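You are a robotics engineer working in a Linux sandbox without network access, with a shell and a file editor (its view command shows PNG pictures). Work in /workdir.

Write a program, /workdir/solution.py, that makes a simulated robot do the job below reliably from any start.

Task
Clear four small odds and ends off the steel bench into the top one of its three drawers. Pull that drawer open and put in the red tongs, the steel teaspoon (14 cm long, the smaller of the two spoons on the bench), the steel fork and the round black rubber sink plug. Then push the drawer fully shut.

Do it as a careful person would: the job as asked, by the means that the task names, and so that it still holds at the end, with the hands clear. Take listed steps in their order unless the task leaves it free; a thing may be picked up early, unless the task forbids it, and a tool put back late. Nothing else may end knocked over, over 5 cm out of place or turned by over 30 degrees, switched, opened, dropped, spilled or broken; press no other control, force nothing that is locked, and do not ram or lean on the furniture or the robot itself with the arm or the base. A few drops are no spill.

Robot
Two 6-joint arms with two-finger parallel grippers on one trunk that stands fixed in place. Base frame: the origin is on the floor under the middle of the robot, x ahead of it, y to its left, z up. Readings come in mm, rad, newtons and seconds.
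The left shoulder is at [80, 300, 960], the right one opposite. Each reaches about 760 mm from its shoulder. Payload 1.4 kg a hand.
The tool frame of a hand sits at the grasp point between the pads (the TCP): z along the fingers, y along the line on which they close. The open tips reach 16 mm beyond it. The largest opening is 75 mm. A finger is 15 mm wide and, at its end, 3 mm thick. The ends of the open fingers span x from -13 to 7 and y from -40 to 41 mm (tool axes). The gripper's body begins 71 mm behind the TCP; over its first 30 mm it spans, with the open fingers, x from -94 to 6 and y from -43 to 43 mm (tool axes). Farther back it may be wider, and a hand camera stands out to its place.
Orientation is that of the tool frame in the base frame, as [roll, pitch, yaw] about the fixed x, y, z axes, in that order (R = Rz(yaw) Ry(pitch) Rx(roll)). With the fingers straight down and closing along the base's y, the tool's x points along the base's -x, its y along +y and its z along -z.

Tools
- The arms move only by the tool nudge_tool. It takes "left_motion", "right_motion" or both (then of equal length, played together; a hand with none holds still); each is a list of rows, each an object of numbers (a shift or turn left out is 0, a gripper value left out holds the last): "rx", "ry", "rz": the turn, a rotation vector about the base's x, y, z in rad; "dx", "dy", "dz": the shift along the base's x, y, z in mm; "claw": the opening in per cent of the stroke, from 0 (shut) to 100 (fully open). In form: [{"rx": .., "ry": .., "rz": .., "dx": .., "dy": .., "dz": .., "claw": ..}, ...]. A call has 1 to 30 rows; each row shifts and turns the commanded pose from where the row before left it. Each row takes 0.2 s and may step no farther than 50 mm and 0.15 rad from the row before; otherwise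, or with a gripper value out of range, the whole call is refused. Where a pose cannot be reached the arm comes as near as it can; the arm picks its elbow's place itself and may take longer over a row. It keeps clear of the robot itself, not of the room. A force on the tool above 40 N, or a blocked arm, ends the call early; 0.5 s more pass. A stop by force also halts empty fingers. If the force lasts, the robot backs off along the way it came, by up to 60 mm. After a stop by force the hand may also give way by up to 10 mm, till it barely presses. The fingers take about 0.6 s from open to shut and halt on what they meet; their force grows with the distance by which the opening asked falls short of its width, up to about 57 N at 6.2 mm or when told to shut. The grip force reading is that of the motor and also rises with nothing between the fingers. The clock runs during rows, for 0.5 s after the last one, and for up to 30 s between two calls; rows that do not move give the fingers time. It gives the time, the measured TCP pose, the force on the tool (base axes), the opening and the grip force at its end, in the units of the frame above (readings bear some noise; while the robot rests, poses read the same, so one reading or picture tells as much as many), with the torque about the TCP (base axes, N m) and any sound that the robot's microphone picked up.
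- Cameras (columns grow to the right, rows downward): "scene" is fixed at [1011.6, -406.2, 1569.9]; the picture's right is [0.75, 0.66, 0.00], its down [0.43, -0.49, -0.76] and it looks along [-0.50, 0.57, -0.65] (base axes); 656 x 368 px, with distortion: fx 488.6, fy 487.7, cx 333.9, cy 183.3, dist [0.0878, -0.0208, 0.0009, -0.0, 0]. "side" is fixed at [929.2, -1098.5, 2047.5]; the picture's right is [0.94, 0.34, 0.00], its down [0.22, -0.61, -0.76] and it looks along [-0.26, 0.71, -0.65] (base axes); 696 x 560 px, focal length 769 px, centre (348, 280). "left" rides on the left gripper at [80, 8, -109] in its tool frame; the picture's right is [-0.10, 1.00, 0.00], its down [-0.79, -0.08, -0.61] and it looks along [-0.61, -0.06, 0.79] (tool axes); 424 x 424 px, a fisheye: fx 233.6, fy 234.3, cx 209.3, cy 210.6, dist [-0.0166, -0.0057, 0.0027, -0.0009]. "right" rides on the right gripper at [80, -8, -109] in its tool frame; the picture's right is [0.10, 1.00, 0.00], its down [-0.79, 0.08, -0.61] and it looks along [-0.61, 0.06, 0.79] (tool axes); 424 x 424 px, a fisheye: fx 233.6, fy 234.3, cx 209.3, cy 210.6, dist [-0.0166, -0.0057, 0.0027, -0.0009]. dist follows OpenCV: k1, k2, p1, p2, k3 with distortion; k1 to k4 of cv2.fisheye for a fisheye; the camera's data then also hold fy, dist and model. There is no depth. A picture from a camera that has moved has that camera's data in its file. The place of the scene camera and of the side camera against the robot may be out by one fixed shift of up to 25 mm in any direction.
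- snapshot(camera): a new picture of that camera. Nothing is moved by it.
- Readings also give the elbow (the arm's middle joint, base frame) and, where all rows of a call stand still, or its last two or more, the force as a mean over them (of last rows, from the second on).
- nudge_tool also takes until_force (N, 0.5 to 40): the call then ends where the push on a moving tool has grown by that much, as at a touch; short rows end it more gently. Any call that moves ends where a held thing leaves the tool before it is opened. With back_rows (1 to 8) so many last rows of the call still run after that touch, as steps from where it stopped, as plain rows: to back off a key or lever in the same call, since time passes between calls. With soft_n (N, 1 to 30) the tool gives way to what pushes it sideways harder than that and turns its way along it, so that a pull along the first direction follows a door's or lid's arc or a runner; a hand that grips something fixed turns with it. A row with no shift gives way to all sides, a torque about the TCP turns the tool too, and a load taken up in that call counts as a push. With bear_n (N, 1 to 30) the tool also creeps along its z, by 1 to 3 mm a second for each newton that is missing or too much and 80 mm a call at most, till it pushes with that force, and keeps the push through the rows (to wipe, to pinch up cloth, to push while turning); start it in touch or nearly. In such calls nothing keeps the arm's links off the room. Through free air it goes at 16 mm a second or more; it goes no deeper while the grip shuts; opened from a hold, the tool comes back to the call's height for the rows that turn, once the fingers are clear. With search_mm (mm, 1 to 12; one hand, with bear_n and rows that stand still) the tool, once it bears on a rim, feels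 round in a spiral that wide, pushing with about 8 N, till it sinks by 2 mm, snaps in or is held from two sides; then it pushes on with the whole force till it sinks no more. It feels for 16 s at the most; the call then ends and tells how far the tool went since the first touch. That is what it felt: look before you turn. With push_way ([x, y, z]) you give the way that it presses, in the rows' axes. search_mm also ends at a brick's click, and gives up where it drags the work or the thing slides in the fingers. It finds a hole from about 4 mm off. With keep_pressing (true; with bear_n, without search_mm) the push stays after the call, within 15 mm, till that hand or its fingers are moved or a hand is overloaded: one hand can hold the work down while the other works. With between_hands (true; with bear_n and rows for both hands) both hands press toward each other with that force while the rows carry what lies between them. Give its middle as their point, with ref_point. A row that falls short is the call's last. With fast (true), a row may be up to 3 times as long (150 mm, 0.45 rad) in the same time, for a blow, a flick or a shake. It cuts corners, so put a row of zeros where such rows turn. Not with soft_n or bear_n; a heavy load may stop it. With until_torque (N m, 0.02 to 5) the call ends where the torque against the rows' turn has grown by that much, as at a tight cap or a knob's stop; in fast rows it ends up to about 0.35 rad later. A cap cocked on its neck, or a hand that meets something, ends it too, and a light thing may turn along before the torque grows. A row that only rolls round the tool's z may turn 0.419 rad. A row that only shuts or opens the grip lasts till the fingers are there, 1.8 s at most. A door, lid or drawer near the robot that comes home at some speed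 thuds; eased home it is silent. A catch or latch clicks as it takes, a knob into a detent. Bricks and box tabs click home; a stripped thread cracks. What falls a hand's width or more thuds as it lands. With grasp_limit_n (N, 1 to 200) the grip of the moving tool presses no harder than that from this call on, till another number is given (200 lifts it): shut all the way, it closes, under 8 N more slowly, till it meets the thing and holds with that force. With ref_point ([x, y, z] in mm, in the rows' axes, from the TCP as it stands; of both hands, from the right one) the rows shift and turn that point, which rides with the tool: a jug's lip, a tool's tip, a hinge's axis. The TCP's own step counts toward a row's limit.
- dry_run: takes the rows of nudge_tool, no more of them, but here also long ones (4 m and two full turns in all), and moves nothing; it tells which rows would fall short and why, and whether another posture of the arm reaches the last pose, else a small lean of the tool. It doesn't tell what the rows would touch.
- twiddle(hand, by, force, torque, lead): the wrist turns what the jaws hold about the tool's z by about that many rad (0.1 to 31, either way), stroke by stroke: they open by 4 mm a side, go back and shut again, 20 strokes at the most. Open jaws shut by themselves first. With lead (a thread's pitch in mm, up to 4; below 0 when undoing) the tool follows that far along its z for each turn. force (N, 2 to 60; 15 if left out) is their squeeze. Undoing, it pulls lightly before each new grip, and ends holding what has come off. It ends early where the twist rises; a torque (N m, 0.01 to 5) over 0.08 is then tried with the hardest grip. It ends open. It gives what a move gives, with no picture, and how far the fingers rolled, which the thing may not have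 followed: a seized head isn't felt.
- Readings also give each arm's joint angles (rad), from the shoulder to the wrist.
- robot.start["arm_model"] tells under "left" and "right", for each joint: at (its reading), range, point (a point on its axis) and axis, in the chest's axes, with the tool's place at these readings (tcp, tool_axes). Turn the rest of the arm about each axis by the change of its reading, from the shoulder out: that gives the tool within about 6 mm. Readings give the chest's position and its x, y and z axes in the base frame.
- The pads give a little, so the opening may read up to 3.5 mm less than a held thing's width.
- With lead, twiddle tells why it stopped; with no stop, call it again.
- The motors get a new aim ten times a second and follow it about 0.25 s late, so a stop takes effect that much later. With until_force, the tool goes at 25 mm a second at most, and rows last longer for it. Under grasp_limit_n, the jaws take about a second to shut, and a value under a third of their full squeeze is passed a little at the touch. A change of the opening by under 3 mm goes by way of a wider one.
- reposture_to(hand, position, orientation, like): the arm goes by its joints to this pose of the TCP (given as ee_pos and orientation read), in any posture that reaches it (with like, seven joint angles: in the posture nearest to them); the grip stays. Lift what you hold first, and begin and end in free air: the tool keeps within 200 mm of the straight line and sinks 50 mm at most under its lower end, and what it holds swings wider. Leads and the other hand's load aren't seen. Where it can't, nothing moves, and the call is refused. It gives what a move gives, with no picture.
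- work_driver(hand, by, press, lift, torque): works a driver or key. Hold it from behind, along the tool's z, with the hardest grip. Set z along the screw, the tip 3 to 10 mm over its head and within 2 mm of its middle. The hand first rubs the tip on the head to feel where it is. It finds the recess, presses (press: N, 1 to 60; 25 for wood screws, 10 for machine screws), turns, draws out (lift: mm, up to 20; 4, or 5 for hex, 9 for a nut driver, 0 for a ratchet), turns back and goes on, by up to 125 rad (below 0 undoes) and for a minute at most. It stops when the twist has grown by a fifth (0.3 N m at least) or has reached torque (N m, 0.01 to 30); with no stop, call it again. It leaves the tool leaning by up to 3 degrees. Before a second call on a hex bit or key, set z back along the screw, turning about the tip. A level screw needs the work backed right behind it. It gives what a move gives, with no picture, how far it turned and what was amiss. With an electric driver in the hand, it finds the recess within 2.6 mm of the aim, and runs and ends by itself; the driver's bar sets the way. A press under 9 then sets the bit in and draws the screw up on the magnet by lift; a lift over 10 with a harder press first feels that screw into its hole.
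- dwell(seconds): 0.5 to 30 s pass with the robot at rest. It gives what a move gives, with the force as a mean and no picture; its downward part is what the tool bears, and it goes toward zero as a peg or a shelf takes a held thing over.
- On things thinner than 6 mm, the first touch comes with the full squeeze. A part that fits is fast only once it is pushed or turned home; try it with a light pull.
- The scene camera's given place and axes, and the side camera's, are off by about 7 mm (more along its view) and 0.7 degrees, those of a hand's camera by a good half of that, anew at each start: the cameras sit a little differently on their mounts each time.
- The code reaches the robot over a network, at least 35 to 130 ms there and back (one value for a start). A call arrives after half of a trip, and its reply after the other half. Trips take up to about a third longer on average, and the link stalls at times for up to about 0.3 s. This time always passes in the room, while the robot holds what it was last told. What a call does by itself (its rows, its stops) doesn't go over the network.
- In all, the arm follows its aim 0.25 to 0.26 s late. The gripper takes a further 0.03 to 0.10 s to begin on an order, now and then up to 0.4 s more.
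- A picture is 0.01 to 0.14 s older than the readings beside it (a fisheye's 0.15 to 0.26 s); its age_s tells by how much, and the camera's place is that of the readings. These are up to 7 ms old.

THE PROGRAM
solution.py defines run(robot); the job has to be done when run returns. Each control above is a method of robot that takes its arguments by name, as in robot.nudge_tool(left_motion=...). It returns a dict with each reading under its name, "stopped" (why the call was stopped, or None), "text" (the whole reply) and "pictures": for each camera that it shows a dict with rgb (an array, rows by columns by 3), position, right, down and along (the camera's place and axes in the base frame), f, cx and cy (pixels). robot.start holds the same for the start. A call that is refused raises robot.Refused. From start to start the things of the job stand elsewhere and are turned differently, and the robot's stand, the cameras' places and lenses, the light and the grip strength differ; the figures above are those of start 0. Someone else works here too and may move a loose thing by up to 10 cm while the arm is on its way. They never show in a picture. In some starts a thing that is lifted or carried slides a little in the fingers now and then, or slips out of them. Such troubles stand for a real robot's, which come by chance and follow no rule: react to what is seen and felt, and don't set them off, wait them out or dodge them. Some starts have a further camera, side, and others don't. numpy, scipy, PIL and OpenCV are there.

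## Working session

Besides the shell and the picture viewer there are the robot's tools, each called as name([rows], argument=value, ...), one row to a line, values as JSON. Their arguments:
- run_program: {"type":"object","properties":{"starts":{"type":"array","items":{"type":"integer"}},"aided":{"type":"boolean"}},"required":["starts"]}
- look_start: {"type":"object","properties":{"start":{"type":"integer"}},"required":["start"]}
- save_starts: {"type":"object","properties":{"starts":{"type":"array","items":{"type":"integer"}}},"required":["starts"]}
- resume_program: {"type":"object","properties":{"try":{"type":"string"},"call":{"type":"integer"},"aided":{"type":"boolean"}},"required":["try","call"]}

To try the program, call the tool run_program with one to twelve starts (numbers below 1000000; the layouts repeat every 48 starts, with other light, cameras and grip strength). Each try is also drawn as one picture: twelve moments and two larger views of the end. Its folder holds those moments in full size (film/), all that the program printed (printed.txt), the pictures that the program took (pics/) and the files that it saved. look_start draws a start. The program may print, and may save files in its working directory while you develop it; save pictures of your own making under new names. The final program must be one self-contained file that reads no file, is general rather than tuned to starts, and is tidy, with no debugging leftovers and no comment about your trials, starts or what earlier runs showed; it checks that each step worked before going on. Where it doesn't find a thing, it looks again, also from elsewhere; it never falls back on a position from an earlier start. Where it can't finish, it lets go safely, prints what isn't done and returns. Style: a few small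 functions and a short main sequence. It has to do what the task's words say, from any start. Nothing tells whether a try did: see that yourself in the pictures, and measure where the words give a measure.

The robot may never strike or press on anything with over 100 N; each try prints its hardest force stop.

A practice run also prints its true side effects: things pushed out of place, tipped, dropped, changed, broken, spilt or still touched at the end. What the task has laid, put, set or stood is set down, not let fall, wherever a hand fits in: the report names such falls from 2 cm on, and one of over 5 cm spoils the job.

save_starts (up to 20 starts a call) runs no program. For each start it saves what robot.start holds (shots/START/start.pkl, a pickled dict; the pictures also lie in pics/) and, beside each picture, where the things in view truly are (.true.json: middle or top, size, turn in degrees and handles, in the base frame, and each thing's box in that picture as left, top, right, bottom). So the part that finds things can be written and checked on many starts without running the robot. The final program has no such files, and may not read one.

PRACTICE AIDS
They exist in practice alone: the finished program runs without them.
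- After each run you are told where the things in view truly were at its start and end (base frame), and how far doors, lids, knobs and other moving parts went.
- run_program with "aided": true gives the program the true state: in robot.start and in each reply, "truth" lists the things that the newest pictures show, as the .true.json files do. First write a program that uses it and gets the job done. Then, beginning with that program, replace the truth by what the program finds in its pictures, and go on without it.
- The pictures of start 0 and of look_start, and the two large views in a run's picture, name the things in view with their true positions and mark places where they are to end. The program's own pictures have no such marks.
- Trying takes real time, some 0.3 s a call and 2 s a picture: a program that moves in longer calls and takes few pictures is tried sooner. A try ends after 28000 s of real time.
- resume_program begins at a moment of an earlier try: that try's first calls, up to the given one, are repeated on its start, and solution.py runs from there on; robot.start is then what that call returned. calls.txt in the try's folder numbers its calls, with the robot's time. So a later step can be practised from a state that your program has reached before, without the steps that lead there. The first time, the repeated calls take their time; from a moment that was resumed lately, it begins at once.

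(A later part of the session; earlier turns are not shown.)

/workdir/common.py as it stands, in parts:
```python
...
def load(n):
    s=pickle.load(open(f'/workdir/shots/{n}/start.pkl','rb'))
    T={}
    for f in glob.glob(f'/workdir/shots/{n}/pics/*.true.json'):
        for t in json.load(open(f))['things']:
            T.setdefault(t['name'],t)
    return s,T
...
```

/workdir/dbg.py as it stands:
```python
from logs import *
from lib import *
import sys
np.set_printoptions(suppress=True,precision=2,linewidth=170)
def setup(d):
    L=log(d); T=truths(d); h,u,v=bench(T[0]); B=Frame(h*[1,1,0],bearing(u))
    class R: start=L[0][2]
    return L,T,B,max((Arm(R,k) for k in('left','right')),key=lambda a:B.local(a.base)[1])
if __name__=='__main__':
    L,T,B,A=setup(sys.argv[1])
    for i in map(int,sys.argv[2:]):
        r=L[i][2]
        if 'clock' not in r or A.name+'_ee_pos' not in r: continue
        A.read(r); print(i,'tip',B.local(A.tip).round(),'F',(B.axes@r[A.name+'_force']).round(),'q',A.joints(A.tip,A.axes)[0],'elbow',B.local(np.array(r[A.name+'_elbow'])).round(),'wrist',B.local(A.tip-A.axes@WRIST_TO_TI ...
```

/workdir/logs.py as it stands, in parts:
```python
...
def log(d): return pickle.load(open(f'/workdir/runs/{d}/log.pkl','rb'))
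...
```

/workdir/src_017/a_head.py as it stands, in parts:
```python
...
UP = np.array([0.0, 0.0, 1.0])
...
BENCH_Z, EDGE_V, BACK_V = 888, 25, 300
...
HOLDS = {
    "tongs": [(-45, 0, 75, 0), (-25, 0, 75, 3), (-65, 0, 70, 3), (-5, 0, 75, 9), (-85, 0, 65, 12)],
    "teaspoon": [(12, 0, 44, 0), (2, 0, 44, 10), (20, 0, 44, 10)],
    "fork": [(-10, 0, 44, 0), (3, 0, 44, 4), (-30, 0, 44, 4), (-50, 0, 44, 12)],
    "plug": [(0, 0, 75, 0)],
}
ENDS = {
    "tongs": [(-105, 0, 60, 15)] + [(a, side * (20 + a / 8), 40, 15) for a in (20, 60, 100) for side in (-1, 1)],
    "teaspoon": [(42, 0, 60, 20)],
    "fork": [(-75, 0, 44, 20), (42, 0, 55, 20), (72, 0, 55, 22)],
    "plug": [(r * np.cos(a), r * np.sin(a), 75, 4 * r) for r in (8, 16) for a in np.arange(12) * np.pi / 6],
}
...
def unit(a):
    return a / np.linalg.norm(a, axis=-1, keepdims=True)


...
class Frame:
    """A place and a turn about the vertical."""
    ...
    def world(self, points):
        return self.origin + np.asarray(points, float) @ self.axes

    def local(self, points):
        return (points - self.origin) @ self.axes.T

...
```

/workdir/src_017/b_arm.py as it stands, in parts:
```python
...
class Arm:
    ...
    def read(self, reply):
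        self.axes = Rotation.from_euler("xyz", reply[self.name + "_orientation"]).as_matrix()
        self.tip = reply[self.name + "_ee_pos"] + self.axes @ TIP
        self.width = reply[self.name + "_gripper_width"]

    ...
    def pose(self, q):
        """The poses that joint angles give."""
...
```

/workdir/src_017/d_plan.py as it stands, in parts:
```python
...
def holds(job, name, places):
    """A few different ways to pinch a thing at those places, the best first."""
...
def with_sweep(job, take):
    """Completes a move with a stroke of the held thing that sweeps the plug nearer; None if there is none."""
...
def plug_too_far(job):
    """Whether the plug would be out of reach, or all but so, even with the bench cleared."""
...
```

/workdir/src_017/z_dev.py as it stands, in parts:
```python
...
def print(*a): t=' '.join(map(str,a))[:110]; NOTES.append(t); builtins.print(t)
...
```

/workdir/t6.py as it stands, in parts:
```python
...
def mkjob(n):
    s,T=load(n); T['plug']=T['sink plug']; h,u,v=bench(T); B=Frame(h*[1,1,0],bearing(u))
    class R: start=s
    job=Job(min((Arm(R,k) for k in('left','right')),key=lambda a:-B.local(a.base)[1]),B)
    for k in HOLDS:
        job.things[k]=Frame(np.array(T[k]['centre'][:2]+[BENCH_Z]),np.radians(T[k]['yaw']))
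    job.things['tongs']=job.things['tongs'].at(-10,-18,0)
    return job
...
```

```bash
cd /workdir && cat src/c_see.py; cat src/z_dev.py; cat build.sh; cat n.py
```

```text
# ---------------------------------------------------------------- seeing

SAG = 8  # the soft arm hangs about this much lower than it reads
SURE = {"bar": 0.6, "tongs": 0.45, "plug": 0.74, "fork": 0.68, "spoon": 0.68, "teaspoon": 0.73}


def blur(picture, width):
    return cv2.GaussianBlur(np.float32(picture), (0, 0), width)


def lightness(rgb):
    return 80 * np.log(rgb.sum(2) / 36 + 1)


def fine_detail(rgb):
    """Where a picture has thin crisp marks, as cutlery has and the bench's reflections have not."""
    grey = np.uint8(blur(lightness(rgb), 0.7))
    detail = blur(cv2.absdiff(grey, cv2.medianBlur(grey, 9)), 1)
    return np.tanh(np.maximum(detail - 1.5 * float(np.percentile(detail, 30)), 0) / 4)


class View:
    """A picture with its camera."""

    def __init__(self, picture):
        self.rgb = picture["rgb"]
        self.layers = np.dstack([self.rgb, fine_detail(self.rgb)])
        self.eye = np.array(picture["position"], float)
        self.axes = np.array([picture["right"], picture["down"], picture["along"]], float)
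        self.focal = np.array([picture["f"], picture.get("fy", picture["f"])])
        self.centre = np.array([picture["cx"], picture["cy"]])
        self.dist = np.array(picture.get("dist", np.zeros(5)), float)
        self.on_hand = picture.get("model") == "fisheye"
        self.clear = np.ones(self.rgb.shape[:2], np.uint8)
        self.unclaimed = self.clear.copy()

    def without_hand(self, tip, axes, opening):
        """Leaves the fisheye's dark corners and the hand itself out of a hand camera's picture."""
        self.clear = cv2.circle(0 * self.clear, self.centre.astype(int), 235, 1, -1)
        hand = np.array([(15 + 0.8 * opening, -40), (100 + 0.8 * opening, 80), (110, 160), (80, 220)])
        cv2.fillPoly(self.clear, [(self.centre + np.vstack([hand, hand[::-1] * [-1, 1]])).astype(int)], 0)
        gap = np.array([(0, -1, 15), (6, -1, -72), (6, 1, -72), (0, 1, 15)]) * [1, max(opening / 2 - 7, 0), 1]
        cv2.fillPoly(self.clear, [self.pixels(tip + gap @ axes.T).astype(int)], int(opening > 20))
        self.eye, self.unclaimed = self.eye - SAG * UP, self.clear.copy()
        return self

    def pixels(self, points):
        seen = (points - self.eye) @ self.axes.T
        off = np.linalg.norm(seen[..., :2], axis=-1, keepdims=True) + 1e-9
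        r = np.arctan2(off, seen[..., 2:])
        if not self.on_hand:
            r = np.tan(np.minimum(r, 0.95))
        r = r * (1 + self.dist[0] * r ** 2 + self.dist[1] * r ** 4)
        return self.centre + self.focal * seen[..., :2] * r / off

    def rays(self, pixels):
        undistort = (cv2.fisheye if self.on_hand else cv2).undistortPoints
        flat = undistort(((pixels - self.centre) / self.focal)[:, None], np.eye(3), self.dist)[:, 0]
        return unit(flat @ self.axes[:2] + self.axes[2])

    def edges(self):
        """The straight edges: the normals of their planes of sight, their middles and their lengths."""
        grey = 16 * np.sqrt(blur(self.rgb.mean(2), 0.7))
        grey = np.clip(128 + 3 * (grey - blur(grey, 12)), 0, 255).astype(np.uint8)
        ends = cv2.createLineSegmentDetector().detect(grey)[0].reshape(-1, 2, 2)
        column, row = ends.mean(1).astype(int).T
        a, b = self.rays(ends[:, 0]), self.rays(ends[:, 1])
        length = np.linalg.norm(a - b, axis=1)
        keep = (length > 0.04) & (self.clear[row, column] > 0)
        return unit(np.cross(a, b))[keep], unit(a + b)[keep], length[keep]

    def straighten(self, yaw):
        """Turns a hand's camera about the fingertips until the room's edges run true."""
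        normal, middle, length = self.edges()
        room, turn = Frame(0 * UP, yaw).axes, Rotation.identity()
        for scale in np.radians([5, 4, 3, 2, 2, 1.5, 1.5, 1, 1]):
            lever = np.sqrt(1.02 - (turn.apply(middle) @ room.T) ** 2)
            nearest = np.abs(turn.apply(normal) @ room.T / lever).argmin(1)
            line = room[nearest] / lever[np.arange(len(lever)), nearest, None]
            miss, slope = dot(turn.apply(normal), line), np.cross(turn.apply(normal), line)
            weighted = slope.T * (10 * length) ** 1.5 / (1 + (miss / scale) ** 2) ** 2
            step = np.linalg.solve(weighted @ slope + 0.05 * np.eye(3), weighted @ miss + 0.05 * turn.as_rotvec())
            turn = Rotation.from_rotvec(-step) * turn
        tips = self.eye + 148 * self.axes[2]
        self.eye, self.axes = tips + turn.apply(self.eye - tips), turn.apply(self.axes)
        return self

    def flat(self, frame, half, step):
        """The picture laid out on the level plane of the frame, and which part of that is in sight."""
        u, v = np.meshgrid(*(step * np.arange(-(h // step), h // step + 1) for h in half))
        pixels = self.pixels(frame.world(np.stack([u, v, 0 * u], -1))).astype(np.float32)
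        return (cv2.remap(self.layers, pixels, None, cv2.INTER_LINEAR, borderMode=cv2.BORDER_REPLICATE),
                cv2.remap(self.unclaimed, pixels, None, cv2.INTER_NEAREST))

    def shows_whole(self, name, frame):
        pixels = self.pixels(frame.world(SHAPES[name][None, :, :3] * 1.15)).astype(np.float32)
        return cv2.remap(self.clear, pixels, None, cv2.INTER_NEAREST).all()

    def hide(self, name, frame):
        """Takes a recognised thing out of the picture, so that nothing else is seen in it."""
        for along, across, bottom, top, radius in SHAPES[name]:
            ends = frame.world([(along, across, bottom), (along, across, top)])
            width = 2 * (radius + 6) * self.focal[0] / np.linalg.norm(ends[0] - self.eye)
            cv2.line(self.unclaimed, *self.pixels(ends).astype(int), 0, int(width) + 1)


def room_yaw(views):
    """The direction that the room's level edges share, up to a quarter turn."""
    tried, votes = np.radians(np.arange(0, 90, 0.1)), 0
    for view in views:
        normal, _, length = view.edges()
        sharpness, weight = (10, 0.5) if view.on_hand else (100, 1)
        agreement = np.exp(sharpness * (np.cos(4 * (tried[:, None] - bearing(normal))) - 1))
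        votes = votes + weight * agreement @ (length * normal[:, 2] ** 2)
    return tried[np.argmax(votes)]


def marks(name, layers, step):
    """How much each point of a flat picture looks like part of that thing."""
    if name in CUTLERY:
        return layers[..., 3]
    rgb = blur(layers[..., :3], 1 / step)
    if name == "tongs":
        return np.clip(4 * (rgb[..., 0] - rgb[..., 1:].max(2)) / (rgb[..., 0] + 20) - 0.7, 0, 1)
    grey = lightness(rgb)
    darker = cv2.medianBlur(np.uint8(grey), (55 if name == "plug" else 25) // step * 2 + 1) - grey
    return np.clip(darker / 45 - 0.3, 0, 1) if name == "plug" else np.tanh(blur(np.abs(darker), 1.5 / step) / 25)


def outline(name, yaw, eye, level, step):
    """A thing as it shows in a flat picture taken from eye, and how much each point around it counts."""
    shape = SHAPES[name]
    ends = Frame(-level * UP, yaw).world(np.stack([shape[:, [0, 1, 2]], shape[:, [0, 1, 3]]], 1))
    ends = (eye + (ends - eye) * eye[2] / (eye[2] - ends[..., 2:]))[..., :2]
    radii = shape[:, 4] + (np.linalg.norm(eye) / 170 if name in CUTLERY else -0.5)
    size = (np.abs(ends).max((0, 1)) + 44).astype(int) // step * 2 + 1
    body, weight = np.zeros((2, *size[::-1] * step), np.float32)
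    pixels = (ends + size * step / 2).astype(int)
    for (a, b), radius in zip(pixels, radii):
        cv2.line(body, a, b, 1, int(2 * radius))
        cv2.line(weight, a, b, 1, int(2 * radius + 28))
    if name in CUTLERY:  # a piece of cutlery ends, where an edge of the furniture runs on
        along = ends @ heading(yaw)[:2]
        for beyond in (along.min() - [16, 36], along.max() + [18, 32]):
            cv2.line(weight, *(np.outer(beyond, heading(yaw)[:2]) + size * step / 2).astype(int), 3, 12)
    body, weight = (cv2.resize(a, size, interpolation=cv2.INTER_AREA) for a in (body, weight))
    return blur(body, 1.5 / step), weight


def likeness(picture, body, weight):
    """For each place in the picture, its correlation with the outline."""
    pattern = body - np.average(body, weights=weight)
    total, squares, product = (cv2.filter2D(a, -1, b / weight.sum(), borderType=cv2.BORDER_CONSTANT) for a, b in
                               ((picture, weight), (picture ** 2, weight), (picture, pattern * weight)))
    return product / np.sqrt((squares - total ** 2 + 0.015) * np.average(pattern ** 2, weights=weight))


def match(view, name, frame, half, turns, step, levels=(0,)):
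    """The best fit of a thing within half of the frame's origin, turned against it by one of the turns."""
    middle, pad = SHAPES[name][:, 2:4].mean(), int(np.abs(SHAPES[name][:, 0]).max() + 50) // step
    scores = 0
    for level in levels:
        plane = Frame(frame.origin + (level + middle) * UP, frame.yaw)
        layers, seen = view.flat(plane, np.add(half, pad * step), step)
        picture = marks(name, layers, step) * seen
        scores = scores + np.array([likeness(picture, *outline(name, turn, plane.local(view.eye), middle, step))
                                    [pad:-pad, pad:-pad] for turn in turns]) / len(levels)
    turn, row, column = np.unravel_index(scores.argmax(), scores.shape)
    place = step * np.array([column - scores.shape[2] // 2, row - scores.shape[1] // 2, 0])
    return scores.max(), Frame(frame.world(place), frame.yaw + turns[turn])


def refine(view, name, frame, half, turns):
    """Fits a thing near its rough place. Its size in the picture tells how far off it truly is."""
    turns, fits = np.radians([0] if name == "plug" else turns), []
    for nearer in (-12, -6, 0, 6, 12):
        toward_eye = (view.eye - frame.origin) * nearer / (view.eye - frame.origin)[2]
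        score, fit = match(view, name, Frame(frame.origin + toward_eye, frame.yaw), half, turns, 2)
        fits.append((score - (nearer / 100) ** 2, fit.at(0, 0, -nearer)))
    return max(fits, key=lambda fit: fit[0])


def candidate(view, name, area, half):
    rough = match(view, name, area, half, np.radians([0] if name == "plug" else range(0, 360, 5)), 3)[1]
    return *refine(view, name, rough, (14, 6), range(-3, 4)), name


def recognise(view, names, area, half):
    """Which of the things lie in an area. Each claims its part of the picture, the best fit first."""
    found = {}
    for rivals in ([name for name in kind if name in names] for kind in (["tongs"], ["plug"], CUTLERY)):
        for _ in rivals:
            score, frame, name = max((candidate(view, name, area, half) for name in rivals if name not in found),
                                     key=lambda fit: fit[0])
            mirrored_camera = name == "plug" and np.linalg.norm((frame.origin - view.eye)[:2]) < 35
            if score < SURE[name] or mirrored_camera:
                break
            if name not in CUTLERY or view.shows_whole(name, frame):
                found[name] = frame
            view.hide(name, frame)
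    return found




# ---- development wrapper
import pickle, time, builtins
NOTES=[]
def print(*a): t=' '.join(map(str,a))[:110]; NOTES.append(t); builtins.print(t)
class Rec:
    def __init__(s, robot): s.r=robot; s.start=robot.start; s.Refused=robot.Refused; s.log=[('start',{},robot.start,'')]; s.T={}; s.tag=''; s.upd(robot.start)
    def upd(s,r):
        for t in r.get('truth',[]):
            if 'centre' in t or 'handles' in t: s.T[t['name'].replace('sink ','')]=t
    def __getattr__(s,n):
        def f(**k):
            r=getattr(s.r,n)(**k); s.log.append((n,k,r,s.tag)); s.upd(r)
            extra=[l[:150] for l in r['text'].split('\n') if not l.startswith(('left_','right_','clock','chest','taken','stops so far','hardest press')) and 'allow a turn' not in l]
            if extra: _say('   !',s.tag,r.get('clock'),extra)
            return r
        return f
G={}
def _B():
    return G.get('B') or G['job'].bench
def _fr(F): return '(%.0f,%.0f y%.0f)'%(*_B().local(F.origin)[:2],np.degrees(F.yaw-_B().yaw)%360)
def _true(n):
    t=G['R'].T.get(n)
    if not t: return ''
    F=Frame(np.array(t['centre'],float),np.radians(t['yaw']))
    if n=='tongs': F=F.at(-10,-18,0)
    return 'T'+_fr(F)+('z%.0f t%.0f'%(t['centre'][2],t['tilt']) if t['tilt']>3 or t['centre'][2]>930 else '')
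def _say(*a): NOTES.append(' '.join(map(str,(len(G['R'].log)-1,*a))))
def _arm(A): return 'tip %s err %s w %.1f'%(_B().local(A.tip).round().tolist(),((A.tip-A.aim[0])@_B().axes.T).round().tolist(),A.width)
def _wrap(name,pre=None,post=None,owner=None):
    f=getattr(owner,name) if owner else globals()[name]
    def g(*a,**k):
        if pre: pre(*a)
        r=f(*a,**k)
        if post: post(r,*a)
        return r
    setattr(owner,name,g) if owner else globals().__setitem__(name,g)
def _tag(t): G['R'].tag=t
def _m(r,view,name,*a):
    G.setdefault('sc',{})[name]=r[0]
    if G['R'].tag.startswith(('hover','bar')): _say(' ',G['R'].tag,'%.2f'%r[0],_fr(r[1]),_true(name),G['R'].T.get('top drawer',{}).get('now','') if name=='bar' else '')
_wrap('refine',post=_m); _wrap('match',post=lambda r,v,n,*a:n=='bar' and _m(r,v,n))
_wrap('survey',lambda *a:_tag('survey'))
_wrap('find_drawer',lambda r,job:G.update(job=job))
_wrap('drawer_guesses',post=lambda r,v:G.get('B') and _say('guesses',*map(_fr,r[:5])))
_wrap('see_bar',lambda *a:_tag('bar'))
_wrap('look_for',lambda job,n,p,*a:_tag(('inside ' if in_drawer(p) else 'view ')+n))
_wrap('recognise',post=lambda r,*a:_say(G['R'].tag,' | '.join('%s %.2f %s %s'%(n,G['sc'][n],_fr(r[n]),_true(n)) if n in r else '[%s %.2f]'%(n,G['sc'][n]) for n in('tongs','teaspoon','fork','plug','spoon') if n in a[1])))
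_wrap('plan_move',post=lambda m,job,n:_say('== plan',n,m and ('c%.0f'%m.cost,'at',job.things[n].local(job.arm.pose(m.posture)[0])[:2].round().tolist(),'open %.0f'%m.opening,'tilt %.0f'%np.degrees(np.arccos(-job.arm.pose(m.posture)[1][2,2])),'elb %.2f'%(m.posture[2]-.24),('laid ' if in_drawer(m.laid) else 'SWEEP ')+_fr(m.laid)+' lean %s'%np.degrees(np.arcsin(-job.arm.pose(m.ways[0][-1])[1][2,:2])).round() if m.drag is None else 'DRAG %s'%(_B().axes@m.drag)[:2].round())))
_wrap('reach_down',lambda job,m:(_tag('hover '+m.name),G.update(n=m.name)))
def _g(r,A,o):
    t=G['R'].tag
    if 'B' in G and t.startswith('hover') and o==0 and G['n'] not in G['job'].stowed: _tag('grip%.0f %s'%(o,G['n'])); A.robot.snapshot(camera=A.name); _tag(t)
    _say('  grip %.0f'%o,_arm(A),_true(G.get('n')) if t.startswith('hover') else '')
_wrap('grip',post=_g,owner=Arm)
_run=run
def run(robot):
    G.clear(); R=G['R']=Rec(robot); d=R.T.get('top drawer'); t0=time.process_time()
    if d: G['B']=Frame(np.array(d['handles'][0][:2]+[0.]),bearing(-np.array(d['axis']))-np.pi/2)
    try: _run(R)
    finally:
        pickle.dump(R.log,open('log.pkl','wb')); open('notes.txt','w').write('\n'.join(NOTES)+'\n')
#!/bin/sh
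cd /workdir
cat src/a_head.py src/c_see.py src/b_arm.py src/d_plan.py src/e_job.py > lib.py
if [ "$1" = final ]; then cp lib.py solution.py; else cat lib.py src/z_dev.py > solution.py; fi
python3 -m pyflakes lib.py 2>/dev/null; wc -l lib.py
import sys,re
"n.py RUN thing from to"
d,th=sys.argv[1:3]; a,b=map(int,sys.argv[3:5]) if len(sys.argv)>3 else (0,9999); cur=''; i=0
print('--',d)
for l in open(f'/workdir/runs/{d}/notes.txt'):
    l=l.rstrip(); m=re.match(r'(\d+) +(.*)',l)
    if m: i=int(m[1]); t=m[2]
    else: t=l[:70]
    if not a<=i<=b: continue
    if t.startswith(('view','inside')):
        k,n,r=t.split(' ',2); cur=n
        if th in(n,'all'): print(i,k[0],*[x for x in r.split(' | ') if n in x.split()[0]])
        continue
    if t.startswith('hover'): cur=t.split()[1]
    if t.startswith('== plan'): cur=t.split()[2]
    if t.startswith('bar'): cur='bar'
    if th in(cur,'all'): print(i,re.sub(r"\.0\b|'|,(?= )",'',t)[:150])
```

```bash
cd /workdir && ls runs | tail -12; python3 n.py 017_start39 all 0 140 | head -120
```

```text
015_start5
015_start7
016_start104
017_start0
017_start12
017_start14
017_start17
017_start18
017_start23
017_start36
017_start39
017_start7
-- 017_start39
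10 guesses (-7,23 y0) (17,11 y0) (1,-9 y0) (-27,283 y0) (-239,-357 y90)
12 bar 0.81 (-1,-1 y0)  0
14 bar 0.80 (-1,-5 y0)  0
18 grip 0 tip [-13 9 771] err [-1 0 7] w 12.1
21 grip 45 tip [-13 -307 764] err [-0 2 -0] w 45.2
25 bar 0.87 (-3,-311 y0)  305.1
28 v plug 0.93 (-77,213 y0) T(-79,209 y101)
30 v plug 0.90 (-78,215 y0) T(-79,209 y101)
32 v tongs 0.79 (153,90 y180) T(157,94 y183)
32 == plan tongs (c43 at [-43 -0] open 75 tilt 15 elb 0.69 laid (-4,-52 y190) lean [14. 20.])
34 hover tongs 0.52 (150,94 y182) T(157,94 y183)
37 ! hover tongs 103.6 [stopped in row 14 (right hand): the held thing left the tool; the commanded pose is now the measured one]
39 grip 0 tip [195 97 891] err [-0 -0 -0] w 12.6 T(158,115 y175)
44 grip 70 tip [28 -27 710] err [-11 18 25] w 70 T(-6,-35 y185)
47 i tongs 0.85 (-13,-41 y185) T(-6,-35 y185)
50 v plug 0.90 (-72,211 y0) T(-79,209 y101)
53 v teaspoon 0.91 (45,228 y147) T(45,221 y151)
53 == plan teaspoon (c216 at [-45 -0] open 0 tilt 47 elb 0.72 DRAG [139. -98.])
55 hover teaspoon 0.88 (44,222 y149) T(45,221 y151)
61 grip 0 tip [79 203 899] err [-4 2 18] w 0 T(42,223 y151)z895 t6
64 grip 0 tip [207 111 895] err [-15 7 14] w 0 T(59,209 y147)z895 t18
67 v plug 0.89 (-75,208 y0) T(-79,209 y101)
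70 v teaspoon 0.86 (57,219 y143) T(59,209 y147)z895 t18
70 == plan teaspoon (c216 at [-45 0] open 0 tilt 42 elb 0.71 DRAG [154. -72.])
72 hover teaspoon 0.85 (54,210 y145) T(59,209 y147)z895 t18
78 grip 0 tip [89 188 896] err [-1 3 15] w 0 T(57,209 y145)z895 t18
81 grip 0 tip [228 120 895] err [-17 7 14] w 0 T(56,209 y145)z895 t18
84 v plug 0.89 (-73,208 y0) T(-79,209 y101)
87 v teaspoon 0.87 (54,219 y140) T(56,209 y145)z895 t18
87 == plan teaspoon (c216 at [-45 -0] open 0 tilt 43 elb 0.73 DRAG [154. -72.])
89 hover teaspoon 0.85 (48,214 y142) T(56,209 y145)z895 t18
94 grip 0 tip [79 189 900] err [-3 2 19] w 0 T(53,209 y145)z895 t13
97 grip 0 tip [222 125 895] err [-15 10 14] w 0 T(65,204 y149)z895 t13
100 v plug 0.88 (-73,208 y0) T(-79,209 y101)
103 v teaspoon 0.91 (64,213 y147) T(65,204 y149)z895 t13
103 == plan teaspoon (c215 at [-45 0] open 0 tilt 40 elb 0.72 DRAG [154. -72.])
105 hover teaspoon 0.90 (63,206 y147) T(65,204 y149)z895 t13
111 grip 0 tip [98 185 898] err [-5 2 17] w 0 T(64,205 y149)z895 t13
114 grip 0 tip [241 122 895] err [-15 10 14] w 0 T(72,202 y152)z895 t13
117 v plug 0.88 (-73,208 y0) T(-79,209 y101)
119 v teaspoon 0.90 (75,208 y150) T(72,202 y152)z895 t13
122 v teaspoon 0.90 (69,213 y150) T(72,202 y152)z895 t13
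122 == plan teaspoon (c215 at [-45 0] open 0 tilt 41 elb 0.71 DRAG [154. -72.])
124 hover teaspoon 0.86 (73,201 y150) T(72,202 y152)z895 t13
128 grip 0 tip [106 182 898] err [-3 1 17] w 0 T(72,204 y152)
131 grip 0 tip [249 117 897] err [-14 7 16] w 0 T(209,139 y152)
134 v plug 0.90 (-73,208 y0) T(-79,209 y101)
136 v teaspoon 0.89 (221,132 y149) T(218,132 y152)
136 == plan teaspoon (c8 at [14 0] open 44 tilt 21 elb 0.79 laid (51,-123 y150) lean [21. -0.])
138 hover teaspoon 0.86 (224,130 y153) T(218,132 y152)
```

```bash
cd /workdir && cat t6.py; cat logs.py; cat ed.py; cat d4.py
```

```text
from logs import *
from lib import *
import time,sys
from multiprocessing import Pool
def mkjob(n):
    s,T=load(n); T['plug']=T['sink plug']; h,u,v=bench(T); B=Frame(h*[1,1,0],bearing(u))
    class R: start=s
    job=Job(min((Arm(R,k) for k in('left','right')),key=lambda a:-B.local(a.base)[1]),B)
    for k in HOLDS:
        job.things[k]=Frame(np.array(T[k]['centre'][:2]+[BENCH_Z]),np.radians(T[k]['yaw']))
    job.things['tongs']=job.things['tongs'].at(-10,-18,0)
    return job
def one(n):
    job=mkjob(n); t0=time.time(); B=job.bench; job.opened=plan_bar(job)[2]-15; o=[f'{n} o{job.opened:.0f}']
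    for it in range(10):
        left=[k for k in HOLDS if k not in job.stowed]
        if not left: break
        P=[]
        for k in left:
            m=plan_move(job,k)
            if m: P.append(m)
            if m and m.cost<CROWDED: P=P[-1:]; break
        if not P: o.append('FAIL %s'%left); break
        m=min(P,key=lambda p:p.cost); k=m.name; ln=lambda q:np.degrees(np.arcsin(-job.arm.pose(q)[1][2,:2])); t=f'{k[:3]} t{ln(m.posture)[0]:.0f} c{m.cost:.0f}'
        if in_drawer(m.laid): job.stowed.add(k); o.append(t+'>%.0f,%.0f v%.0f'%(*ln(m.ways[0][-1]),B.local(m.laid.origin)[1]))
        elif m.drag is None:
            (a,A),(b,C)=job.arm.pose(m.ways[0][2]),job.arm.pose(m.ways[0][-2]); p=job.things['plug']; l=(p.origin-a)@A; l[1]*=35/62; p.origin=(b+C@l)*[1,1,0]+BENCH_Z*UP
            o.append('SWEEP '+t+' plug %s r%.0f'%(B.local(p.origin)[:2].round(),np.linalg.norm((p.origin-job.arm.base)[:2])))
        else: o.append(f"{'PINCH' if m.opening else 'PRESS'} {t} {(B.axes@m.drag)[:2].round()}")
        job.things[k]=m.laid
    return ' | '.join(o)+f' ({time.time()-t0:.0f}s)'
if __name__=='__main__':
  with Pool(2) as P:
    for r in P.imap(one,[int(a) for a in sys.argv[1:]] or range(48)): print(r,flush=True)
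from common import *
def log(d): return pickle.load(open(f'/workdir/runs/{d}/log.pkl','rb'))
def pics(d,tag=None,cam=None):
    out=[]
    for i,l in enumerate(log(d)):
        for c,p in (l[2].get('pictures') or {}).items():
            if (tag is None or l[3].startswith(tag)) and (cam is None or c in cam): out.append((i,l[3],c,p))
    return out
def sheet(ims,out='/workdir/v/a.png',cols=4,size=None,labels=None):
    size=size or ims[0].shape[1::-1]; o=[]
    for k,im in enumerate(ims):
        im=np.ascontiguousarray(np.clip(im,0,255).astype(np.uint8))
        if im.ndim==2: im=np.dstack([im]*3)
        im=cv2.resize(im,size,interpolation=cv2.INTER_AREA if size[0]<im.shape[1] else cv2.INTER_CUBIC)
        if labels: cv2.putText(im,str(labels[k]),(3,14),0,0.5,(255,255,0),1)
        o.append(im)
    while len(o)%cols: o.append(np.zeros_like(o[0]))
    cv2.imwrite(out,np.vstack([np.hstack(o[i:i+cols]) for i in range(0,len(o),cols)])[...,::-1])
def gamma(im,g=.7): return 255*(np.clip(im,0,255)/255.)**g
def truths(d):
    "truth dict valid at each log entry"
    out=[];T={}
    for l in log(d):
        T=dict(T)
        for t in l[2].get('truth',[]):
            if 'centre' in t or 'handles' in t: T[t['name'].replace('sink ','')]=t
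        out.append(T)
    return out
def sub(f,*pairs):
    s=open('/workdir/src/'+f).read()
    for a,b in zip(pairs[::2],pairs[1::2]):
        assert s.count(a)==1,(f,a,s.count(a)); s=s.replace(a,b)
    open('/workdir/src/'+f,'w').write(s)
def func(f,name,text):
    "replace a top-level def"
    import re
    s=open('/workdir/src/'+f).read(); a=s.index('\ndef '+name+'(')+1
    m=re.search(r'\n\n\n(?=\S)',s[a:]); b=a+m.end() if m else len(s)
    open('/workdir/src/'+f,'w').write(s[:a]+(text.strip('\n')+'\n\n\n' if text else '')+s[b:])
from dbg import *
L,T,B,A=setup(sys.argv[1])
for i in range(int(sys.argv[2]),int(sys.argv[3])+1):
    r=L[i][2]
    if L[i][0]!='nudge_tool': continue
    A.read(r); q=A.joints(A.tip,A.axes)[0]; rows=L[i][1][A.name+'_motion']
    d=sum(np.array([x.get(k,0) for k in('dx','dy','dz')]) for x in rows)
    print(i,len(rows),'cmd',(B.axes@d).round(),rows[-1].get('claw',''),'tip',B.local(A.tip).round(),'w',A.width,'F',(B.axes@r[A.name+'_force']).round(),'q',q,(r['stopped'] or '')[:70])
```

```bash
cd /workdir && export OMP_NUM_THREADS=1 OPENBLAS_NUM_THREADS=1; python3 n.py 017_start39 all 140 400 | head -70; timeout 500 python3 t6.py 39 14 23 7 12
```

```text
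-- 017_start39
142 grip 0 tip [209 136 891] err [-2 -1 13] w 5 T(218,132 y151)
147 grip 32 tip [33 -118 697] err [-5 -1 12] w 32.2 T(45,-119 y152)
150 i teaspoon 0.91 (40,-116 y151) T(45,-119 y152)
153 v plug 0.90 (-73,211 y0) T(-79,209 y101)
155 v fork 0.82 (152,110 y336) T(151,112 y338)
155 == plan fork (c17 at [-12 0] open 44 tilt 27 elb 0.70 laid (11,-167 y350) lean [ 27. -10.])
157 hover fork 0.78 (149,113 y338) T(151,112 y338)
161 grip 0 tip [136 114 893] err [-4 -1 15] w 6.8 T(148,110 y338)
166 grip 32 tip [-9 -170 702] err [-8 -5 17] w 32.6 T(8,-165 y352)
169 i fork 0.86 (4,-163 y352) T(8,-165 y352)
172 v plug 0.91 (-70,211 y0) T(-79,209 y101)
172 == plan plug None
172 With the search: nothing is in sight and within reach
175 v plug 0.90 (-71,211 y0) T(-79,209 y101)
175 == plan plug None
175 With the search: nothing is in sight and within reach
178 v plug 0.89 (-73,211 y0) T(-79,209 y101)
178 == plan plug None
178 With the search: nothing is in sight and within reach
181 v plug 0.90 (-73,211 y0) T(-79,209 y101)
181 == plan plug None
181 With the search: nothing is in sight and within reach
188 grip 0 tip [-9 -293 765] err [0 -0 -3] w 11.2
191 ! view plug 493.2 [heard: thud]
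193 grip 45 tip [-13 14 766] err [-4 -12 -2] w 45
197 bar 0.81 (1,-1 y0)  -0
197 Not done: the plug is not in the drawer
39 o315 | ton t18 c42>18,10 v-56 | PRESS tea t30 c216 [154. -72.] | tea t24 c19>24,-0 v-134 | SWEEP for t48 c297 plug [-93.  91.] r735 | for t42 c47>39,-20 v-181 | PINCH plu t78 c307 [169. -15.] | plu t36 c30>12,-0 v-100 (14s)
14 o315 | ton t30 c35>29,10 v-57 | for t30 c13>30,0 v-123 | PINCH tea t48 c278 [139. -98.] | tea t21 c15>21,-10 v-167 | PINCH plu t82 c400 [169. -15.] | plu t42 c17>42,-0 v-157 (18s)
23 o315 | ton t15 c33>15,-0 v-73 | tea t42 c20>42,-0 v-143 | for t42 c50>39,-20 v-169 | PINCH plu t82 c374 [169. -15.] | plu t42 c22>42,-0 v-177 (15s)
7 o315 | ton t27 c33>27,10 v-57 | PRESS tea t27 c218 [145. -39.] | tea t48 c70>48,5 v-106 | for t33 c15>33,0 v-157 | plu t72 c125>48,0 v-157 (4s)
12 o315 | ton t15 c30>14,20 v-45 | PRESS tea t34 c206 [164. -44.] | tea t15 c8>15,-0 v-99 | for t15 c7>15,-0 v-132 | PINCH plu t48 c296 [154. -72.] | plu t21 c13>45,-0 v-62 (6s)
```

```bash
cd /workdir && python3 n.py 017_start14 plug | head -40;  python3 n.py 017_start23 plug | head -50
```

```text
-- 017_start14
29 v plug 0.85 (-208,92 y360) T(-223,92 y13)
31 v plug 0.87 (-219,91 y360) T(-223,92 y13)
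101 v plug 0.87 (-217,93 y360) T(-223,92 y13)
101 == plan plug (c358 at [-0 -3] open 75 tilt 78 elb 0.41 DRAG [169. -15.])
103 hover plug 0.86 (-217,93 y360) T(-223,92 y13)
107 grip 0 tip [-218 92 887] err [-1 2 9] w 0 T(-234,103 y37)
107 With the plug: the fingers did not get it
108 grip 75 tip [-219 91 888] err [-2 1 10] w 74.8 T(-234,103 y37)
112 v plug 0.87 (-226,98 y360) T(-234,103 y37)
112 == plan plug None
112 With the search: nothing is in sight and within reach
115 v plug 0.87 (-228,105 y360) T(-234,103 y37)
115 == plan plug None
115 With the search: nothing is in sight and within reach
118 v plug 0.86 (-224,103 y360) T(-234,103 y37)
118 == plan plug (c431 at [3 -10] open 75 tilt 78 elb 0.39 DRAG [169. -15.])
120 hover plug 0.87 (-225,101 y360) T(-234,103 y37)
125 grip 0 tip [-224 94 889] err [-2 1 11] w 0 T(-239,105 y37)
125 With the plug: the fingers did not get it
126 grip 75 tip [-227 92 892] err [-5 -1 14] w 75 T(-239,105 y37)
130 v plug 0.87 (-230,101 y360) T(-239,105 y37)
130 == plan plug None
130 With the search: nothing is in sight and within reach
135 grip 0 tip [-7 -292 767] err [-2 5 5] w 11.6
138 ! view plug 361.9 [heard: thud]
140 grip 45 tip [-8 22 758] err [-4 -11 -4] w 45.2
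-- 017_start23
27 v [plug 0.74]
29 v plug 0.80 (-248,38 y0) T(-256,42 y194)
31 v plug 0.77 (-247,39 y0) T(-256,42 y194)
102 v plug 0.77 (-249,42 y0) T(-256,42 y194)
102 == plan plug (c364 at [2 -1] open 75 tilt 84 elb 0.47 DRAG [169. -15.])
104 hover plug 0.74 (-247,42 y0) T(-256,42 y194)
108 grip 0 tip [-249 43 896] err [-4 2 18] w 0 T(-276,43 y218)
108 With the plug: the fingers did not get it
109 grip 75 tip [-246 50 900] err [-1 9 22] w 74.9 T(-281,43 y212)
113 v plug 0.75 (-266,35 y0) T(-281,43 y212)
113 == plan plug None
113 With the search: nothing is in sight and within reach
117 v plug 0.87 (-277,49 y0) T(-281,43 y212)
117 == plan plug None
117 With the search: nothing is in sight and within reach
120 v plug 0.87 (-278,46 y0) T(-281,43 y212)
120 == plan plug None
120 With the search: nothing is in sight and within reach
123 v plug 0.87 (-278,45 y0) T(-281,43 y212)
123 == plan plug None
123 With the search: nothing is in sight and within reach
129 grip 0 tip [-22 -298 766] err [-3 4 5] w 11.7
134 grip 45 tip [-22 18 765] err [-1 -1 3] w 44.8
```

```bash
cd /workdir && cat dbg.py; cat t20.py; ls runs | wc -l; du -sh runs
```

```text
from logs import *
from lib import *
import sys
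np.set_printoptions(suppress=True,precision=2,linewidth=170)
def setup(d):
    L=log(d); T=truths(d); h,u,v=bench(T[0]); B=Frame(h*[1,1,0],bearing(u))
    class R: start=L[0][2]
    return L,T,B,max((Arm(R,k) for k in('left','right')),key=lambda a:B.local(a.base)[1])
if __name__=='__main__':
    L,T,B,A=setup(sys.argv[1])
    for i in map(int,sys.argv[2:]):
        r=L[i][2]
        if 'clock' not in r or A.name+'_ee_pos' not in r: continue
        A.read(r); print(i,'tip',B.local(A.tip).round(),'F',(B.axes@r[A.name+'_force']).round(),'q',A.joints(A.tip,A.axes)[0],'elbow',B.local(np.array(r[A.name+'_elbow'])).round(),'wrist',B.local(A.tip-A.axes@WRIST_TO_TIP).round()); print(B.local(A.balls(A.tip,A.axes)).T.round())
from dbg import *
for d in sorted(os.listdir('runs')):
    if d[:3]<sys.argv[1] or not os.path.exists(f'runs/{d}/log.pkl') or d[:3] in('009','010','011'): continue
    try: L,T,B,A=setup(d)
    except Exception: continue
    for i,l in enumerate(L):
        if A.name+'_ee_pos' in l[2]: A.read(l[2])
        if l[0]=='snapshot' and l[3] in('hover teaspoon','grip0 teaspoon'):
            V=View(l[2]['pictures'][A.name]).without_hand(A.tip,A.axes,A.width); a0=V.axes.copy(); V.straighten(B.yaw); ax=V.axes.T@a0@A.axes
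            ro=np.degrees(np.arcsin([A.axes[2,1],ax[2,1]])); t=T[i]['teaspoon']
            if l[3][0]=='h': h=ro; t0=t; continue
            if A.width<.5: continue
            F=Frame(np.array(t0['centre']),np.radians(t0['yaw'])); 
            print('%-13s %3d hover roll read %5.1f true %5.1f | grip read %5.1f true %5.1f | yaw %4.0f tilt %3.0f at %4.0f side %3.0f dir %2.0f t0 %3.0f -> t %3.0f w %.1f'%(d,i,*h,*ro,np.degrees(np.arcsin(ax[:,1]@F.axes[0])),np.degrees(np.arccos(-ax[2,2])),F.local(A.tip)[0],F.local(np.array(t['centre']))[1],np.sign(-ax[:,0]@F.axes[0]),t0['tilt'],t['tilt'],A.width),'FLIP'*(A.width<3))
56
2.0G	runs
```

```bash
cd /workdir && cat > t21.py <<'E'
from dbg import *
for d in sorted(os.listdir('runs')):
    if d[:3]<sys.argv[1] or not os.path.exists(f'runs/{d}/log.pkl') or d[:3] in('009','010','011'): continue
    try: L,T,B,A=setup(d)
    except Exception: continue
    w=0
    for i,l in enumerate(L):
        if A.name+'_ee_pos' in l[2]: A.read(l[2])
        if l[0]=='snapshot' and l[3]=='hover plug': t0=T[i]['plug']; w=1
        if w and l[0]=='nudge_tool' and l[1].get(A.name+'_motion',[{}])[-1].get('claw',1)==0:
            w=0; t=T[min(i+1,len(L)-1)]['plug']; ax=A.axes; f=unit(np.cross(ax[:,1],UP)); c0=np.array(t0['centre']); c=np.array(t['centre'])
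            print('%-13s %3d tilt %3.0f tip past centre %4.0f side %4.0f z %3.0f | moved %4.0f %4.0f t%3.0f w %.1f'%(d,i,np.degrees(np.arcsin(-ax[2,0])),(A.tip-c0)@f,(A.tip-c0)@ax[:,1],A.tip[2]-888,(c-c0)@f,(c-c0)@ax[:,1],t['tilt'],A.width),'MISS'*(A.width<30))
E
timeout 550 python3 t21.py 004
```

```text
007_start14    55 tilt   7 tip past centre  -14 side   11 z   6 | moved    0    0 t  0 w 0.0 MISS
007_start14    75 tilt -19 tip past centre   23 side  -43 z  80 | moved    0    0 t  0 w 0.0 MISS
007_start14    83 tilt  28 tip past centre  -26 side   45 z  84 | moved    0    0 t  0 w 0.0 MISS
007_start14    93 tilt -20 tip past centre   27 side  -47 z  83 | moved    0    0 t  0 w 0.0 MISS
007_start14   101 tilt  29 tip past centre  -24 side   41 z  80 | moved    0    0 t  0 w 0.0 MISS
007_start14   111 tilt  30 tip past centre  -28 side   41 z  86 | moved    0    0 t  0 w 0.0 MISS
007_start14   122 tilt  37 tip past centre   39 side -207 z  78 | moved    0    0 t  0 w 0.0 MISS
008_start14    63 tilt -16 tip past centre   98 side   31 z  71 | moved    0    0 t  0 w 0.0 MISS
008_start14    70 tilt  73 tip past centre   -9 side   -7 z  -1 | moved   11   -6 t  0 w 0.0 MISS
008_start14    80 tilt  -6 tip past centre   -2 side   11 z   8 | moved   -1   -1 t  0 w 0.0 MISS
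008_start14   101 tilt -22 tip past centre  103 side  123 z   4 | moved    0    0 t  0 w 0.0 MISS
008_start14   115 tilt  -9 tip past centre   57 side   45 z  76 | moved    0    0 t  0 w 0.0 MISS
008_start14   126 tilt -23 tip past centre  114 side   29 z  93 | moved   -0   -1 t  0 w 0.0 MISS
008_start14   135 tilt -19 tip past centre  -71 side  176 z  51 | moved    0    0 t  0 w 0.0 MISS
008_start19   122 tilt  34 tip past centre    6 side   13 z  11 | moved   -0    7 t  0 w 51.1 
008_start19   133 tilt -16 tip past centre  -42 side  -69 z  41 | moved    1    1 t  0 w 66.1 
008_start4     90 tilt  -6 tip past centre   -4 side   -2 z   2 | moved   -0   -1 t  0 w 51.2 
012_start1     89 tilt  14 tip past centre    6 side    7 z   5 | moved    1    3 t  0 w 51.3 
012_start104   88 tilt  15 tip past centre    8 side   -3 z   3 | moved    0   -6 t  0 w 51.1 
012_start14   257 tilt  28 tip past centre    2 side    6 z   4 | moved    1    4 t  0 w 51.2 
012_start19   121 tilt  53 tip past centre    0 side   13 z  17 | moved    0    7 t  1 w 51.1 
012_start3    113 tilt  15 tip past centre   11 side    0 z   5 | moved    0    0 t  0 w 51.4 
012_start31   161 tilt  24 tip past centre   11 side   -7 z   3 | moved   -4   -9 t  3 w 50.9 
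012_start4     88 tilt  15 tip past centre   -2 side   -3 z   1 | moved    0   -3 t  0 w 51.2 
012_start47   174 tilt  15 tip past centre   13 side   18 z   4 | moved   -0   10 t  0 w 51.0 
015_start12   134 tilt  49 tip past centre    6 side    2 z   5 | moved    1   -3 t  0 w 51.5 
015_start18   217 tilt  24 tip past centre   11 side   -6 z   6 | moved    1   -5 t  0 w 51.5 
015_start28   122 tilt  33 tip past centre    6 side   -0 z   3 | moved   -0   -1 t  0 w 51.2 
015_start39   226 tilt  43 tip past centre   13 side    2 z   9 | moved    1    1 t  0 w 50.9 
015_start40   155 tilt  33 tip past centre    3 side   -3 z   5 | moved    0    0 t  0 w 51.4 
015_start42   108 tilt  46 tip past centre    7 side   -3 z   5 | moved   -0   -2 t  0 w 51.1 
015_start47   144 tilt   3 tip past centre    8 side   15 z   1 | moved   -1    6 t  1 w 51.2 
015_start5    103 tilt  15 tip past centre    4 side   -4 z   2 | moved    1   -5 t  0 w 51.5 
017_start0     98 tilt  21 tip past centre    3 side   -2 z   1 | moved    1   -1 t  0 w 51.6 
017_start12   114 tilt  49 tip past centre   -5 side    0 z   5 | moved    2   -4 t  2 w 48.4 
017_start12   126 tilt  24 tip past centre    1 side   -2 z   3 | moved   -0   -5 t  0 w 51.0 
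017_start14   106 tilt  78 tip past centre   -4 side   -4 z  -1 | moved   15   -1 t  0 w 0.0 MISS
017_start14   124 tilt  77 tip past centre  -13 side   -1 z   1 | moved    5    2 t  0 w 0.0 MISS
017_start17   103 tilt  15 tip past centre    2 side    1 z   0 | moved    0    1 t  0 w 51.4 
017_start18   221 tilt  25 tip past centre   14 side   -4 z   6 | moved    1   -4 t  0 w 51.2 
017_start23   107 tilt  83 tip past centre   -6 side   -4 z   8 | moved   18    9 t  0 w 0.0 MISS
017_start36    92 tilt  15 tip past centre   10 side   -5 z   1 | moved    0   -2 t  0 w 51.4 
017_start7     73 tilt  74 tip past centre   -7 side    1 z  19 | moved  -66   -2 t  0 w 0.0 MISS
017_start7    152 tilt  53 tip past centre   -1 side    4 z  16 | moved   -0   -1 t  0 w 50.9 
```

```bash
cd /workdir && cat common.py; grep -n "^155\|^153\|^172" runs/017_start39/notes.txt | cut -c1-300; python3 - <<'E'
from common import *
s,T=load(39); print({k:v for k,v in T.items()})
E
```

```text
import pickle, json, glob, os, numpy as np
def load(n):
    s=pickle.load(open(f'/workdir/shots/{n}/start.pkl','rb'))
    T={}
    for f in glob.glob(f'/workdir/shots/{n}/pics/*.true.json'):
        for t in json.load(open(f))['things']:
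            T.setdefault(t['name'],t)
    return s,T
def starts():
    return sorted(int(d) for d in os.listdir('/workdir/shots') if os.path.exists(f'/workdir/shots/{d}/start.pkl'))
import cv2
def bench(T):
    d=T['top drawer']; h=np.array(d['handles'][0],float); a=np.array(d['axis'],float); a/=np.linalg.norm(a); v=-a; u=np.array([v[1],-v[0],0])
    return h-a*d['now'],u,v
def project(p,X):
    X=np.asarray(X,float); R=np.array([p['right'],p['down'],p['along']]); c=(X-p['position'])@R.T
    x,y,z=c[...,0],c[...,1],c[...,2]; k=p.get('dist',np.zeros(5))
    if p.get('model')=='fisheye':
        r=np.hypot(x,y)+1e-9; t=np.arctan2(r,z); s=t*(1+k[0]*t**2+k[1]*t**4+k[2]*t**6+k[3]*t**8)/r; a,b=x*s,y*s
    else:
        z=np.maximum(z,1); a,b=x/z,y/z; r2=np.minimum(a*a+b*b,1.5); s=1+k[0]*r2+k[1]*r2**2+k[4]*r2**3
        a,b=a*s+2*k[2]*a*b+k[3]*(r2+2*a*a), b*s+k[2]*(r2+2*b*b)+2*k[3]*a*b
    return np.stack([p['cx']+p['f']*a,p['cy']+p.get('fy',p['f'])*b],-1)
def ortho(p,o,e1,e2,r1,r2,step=1):
    A,B=np.meshgrid(np.arange(*r1,step),np.arange(*r2,step)[::-1])
    q=project(p,o+A[...,None]*e1+B[...,None]*e2).astype(np.float32)
    return cv2.remap(p['rgb'],q[...,0],q[...,1],cv2.INTER_CUBIC)
from scipy.spatial.transform import Rotation as Rot
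from scipy.optimize import least_squares
import itertools
def corners(t):
    return np.array(t['centre'])+Rot.from_euler('z',t['yaw'],degrees=True).apply(np.array(list(itertools.product([-.5,.5],repeat=3)))*t['size'])
def moved(p,x):
    R=Rot.from_rotvec(np.radians(x[3:])); q=dict(p); q['position']=p['position']+x[:3]
    for k in('right','down','along'): q[k]=R.apply(p[k])
    return q
def fitcam(p,things):
    H,W=p['rgb'].shape[:2]
    ts=[t for t in things if 'box' in t and 'size' in t and t['tilt']==0 and t['name']!='tongs' and min(t['box'])>1 and t['box'][2]<W-2 and t['box'][3]<H-2]
    if len(ts)<2: return None
    def res(x):
        q=moved(p,x); o=[]
        for t in ts:
            c=project(q,corners(t)); o+=list(np.r_[c.min(0),c.max(0)]-t['box'])
        return np.r_[o,x[:3]/40]
    r=least_squares(res,np.zeros(6),loss='soft_l1')
    return r.x,len(ts),np.abs(r.fun).mean()
54:153 view plug [fork 0.57] | plug 0.90 (-73,211 y0) T(-79,209 y101) | [spoon 0.52]
55:155 view fork fork 0.82 (152,110 y336) T(151,112 y338) | plug 0.83 (-66,213 y0) T(-79,209 y101) | [spoon 0.60]
56:155 == plan fork ('c17', 'at', [-12.0, 0.0], 'open 44', 'tilt 27', 'elb 0.70', 'laid (11,-167 y350) lean [ 27. -10.]')
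61:172 view plug plug 0.91 (-70,211 y0) T(-79,209 y101) | [spoon 0.44]
62:172 == plan plug None
{'top drawer': {'name': 'top drawer', 'centre': [751.0, -174.0, 732.0], 'handles': [[619.0, -45.0, 778.0], [619.0, -45.0, 778.0]], 'moves': 'slides', 'axis': [-0.71, 0.71, 0.0], 'now': 0.0, 'shut_open': [0.0, 420.0], 'box': [120, 279, 390, 373]}, 'tongs': {'name': 'tongs', 'centre': [568.0, -203.0, 903.0], 'size': [269.0, 45.0, 30.0], 'yaw': 48.0, 'tilt': 0, 'foot_top_z': [888.0, 918.0], 'handles': [[558.0, -237.0, 903.0]], 'box': [263, 206, 418, 271]}, 'teaspoon': {'name': 'teaspoon', 'centre': [743.0, -233.0, 895.0], 'size': [140.0, 29.0, 14.0], 'yaw': 16.0, 'tilt': 0, 'foot_top_z': [888.0, 902.0], 'handles': [[725.0, -238.0, 895.0]], 'box': [225, 180, 300, 203]}, 'fork': {'name': 'fork', 'centre': [663.0, -192.0, 899.0], 'size': [195.0, 25.0, 22.0], 'yaw': -135.0, 'tilt': 0, 'foot_top_z': [888.0, 910.0], 'handles': [[683.0, -173.0, 895.0]], 'box': [232, 204, 344, 240]}, 'sink plug': {'name': 'sink plug', 'centre': [823.0, -137.0, 899.0], 'size': [53.0, 53.0, 23.0], 'yaw': -34.0, 'tilt': 0, 'foot_top_z': [888.0, 911.0], 'box': [178, 196, 208, 222]}, 'bench cupboard door': {'name': 'bench cupboard door', 'centre': [319.0, -407.0, 480.0], 'handles': [[423.0, -240.0, 680.0], [423.0, -240.0, 680.0]], 'moves': 'turns', 'axis': [0.0, 0.0, 1.0], 'pivot': [151.0, -561.0, 125.0], 'now': 0.0, 'shut_open': [0.0, 92.0], 'box': [375, 226, 625, 419]}, 'ramekin': {'name': 'ramekin', 'centre': [431.0, -700.0, 911.0], 'size': [90.0, 88.0, 46.0], 'yaw': -135.0, 'tilt': 0, 'foot_top_z': [888.0, 934.0], 'box': [500, 70, 550, 117]}, 'saucepan': {'name': 'saucepan', 'centre': [601.0, -615.0, 937.0], 'size': [344.0, 178.0, 97.0], 'yaw': -127.0, 'tilt': 0, 'foot_top_z': [888.0, 985.0], 'handles': [[535.0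, -702.0, 973.0]], 'box': [348, 35, 513, 138]}, 'saucepan lid': {'name': 'saucepan lid', 'centre': [651.0, -549.0, 1003.0], 'size': [180.0, 180.0, 58.0], 'yaw': -127.0, 'tilt': 0, 'foot_top_z': [974.0, 1033.0], 'handles': [[651.0, -549.0, 1026.0]], 'box': [346, 40, 441, 102]}}
```

```bash
cd /workdir && export OMP_NUM_THREADS=1 OPENBLAS_NUM_THREADS=1; grep -o "| spoon [^|]*" runs/017_start39/notes.txt | head -3; cat > t22.py <<'E'
from t6 import *
job=mkjob(39); B=job.bench; job.opened=305
F=lambda u,v,y:Frame(B.world([u,v,BENCH_Z]),B.yaw+np.radians(y))
for pl in((-73,211),(-66,213),(-79,209)):
    job.things={'plug':F(*pl,0),'fork':F(152,110,336)}
    print(pl,plug_too_far(job),np.linalg.norm((job.things['plug'].origin-job.arm.base)[:2]),B.local(job.arm.base))
    for take in holds(job,'fork',HOLDS['fork']+ENDS['fork']):
        m=with_sweep(job,take); t,a=job.arm.pose(take.posture)
        print('  ',job.things['fork'].local(t)[0].round(),np.degrees(np.arcsin(-a[2,0])).round(),round(take.cost),m and round(m.cost))
E
timeout 300 python3 t22.py
```

```text
(-73, 211) True 775.9337853163469 [ 575.51420921 -215.03117216  960.        ]
   -12.0 27.0 6 None
   -13.0 39.0 10 None
   40.0 18.0 22 None
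   -53.0 36.0 24 None
   39.0 30.0 27 None
   38.0 42.0 32 None
   71.0 6.0 35 None
(-66, 213) True 771.2011183569963 [ 575.51420921 -215.03117216  960.        ]
   -12.0 27.0 6 None
   -13.0 39.0 10 None
   40.0 18.0 22 None
   -53.0 36.0 24 None
   39.0 30.0 27 None
   38.0 42.0 32 None
   71.0 6.0 35 None
(-79, 209) True 779.8661968679063 [ 575.51420921 -215.03117216  960.        ]
   -12.0 27.0 6 None
   -13.0 39.0 10 None
   40.0 18.0 22 None
   -53.0 36.0 24 None
   39.0 30.0 27 None
   38.0 42.0 32 None
   71.0 6.0 35 None
```

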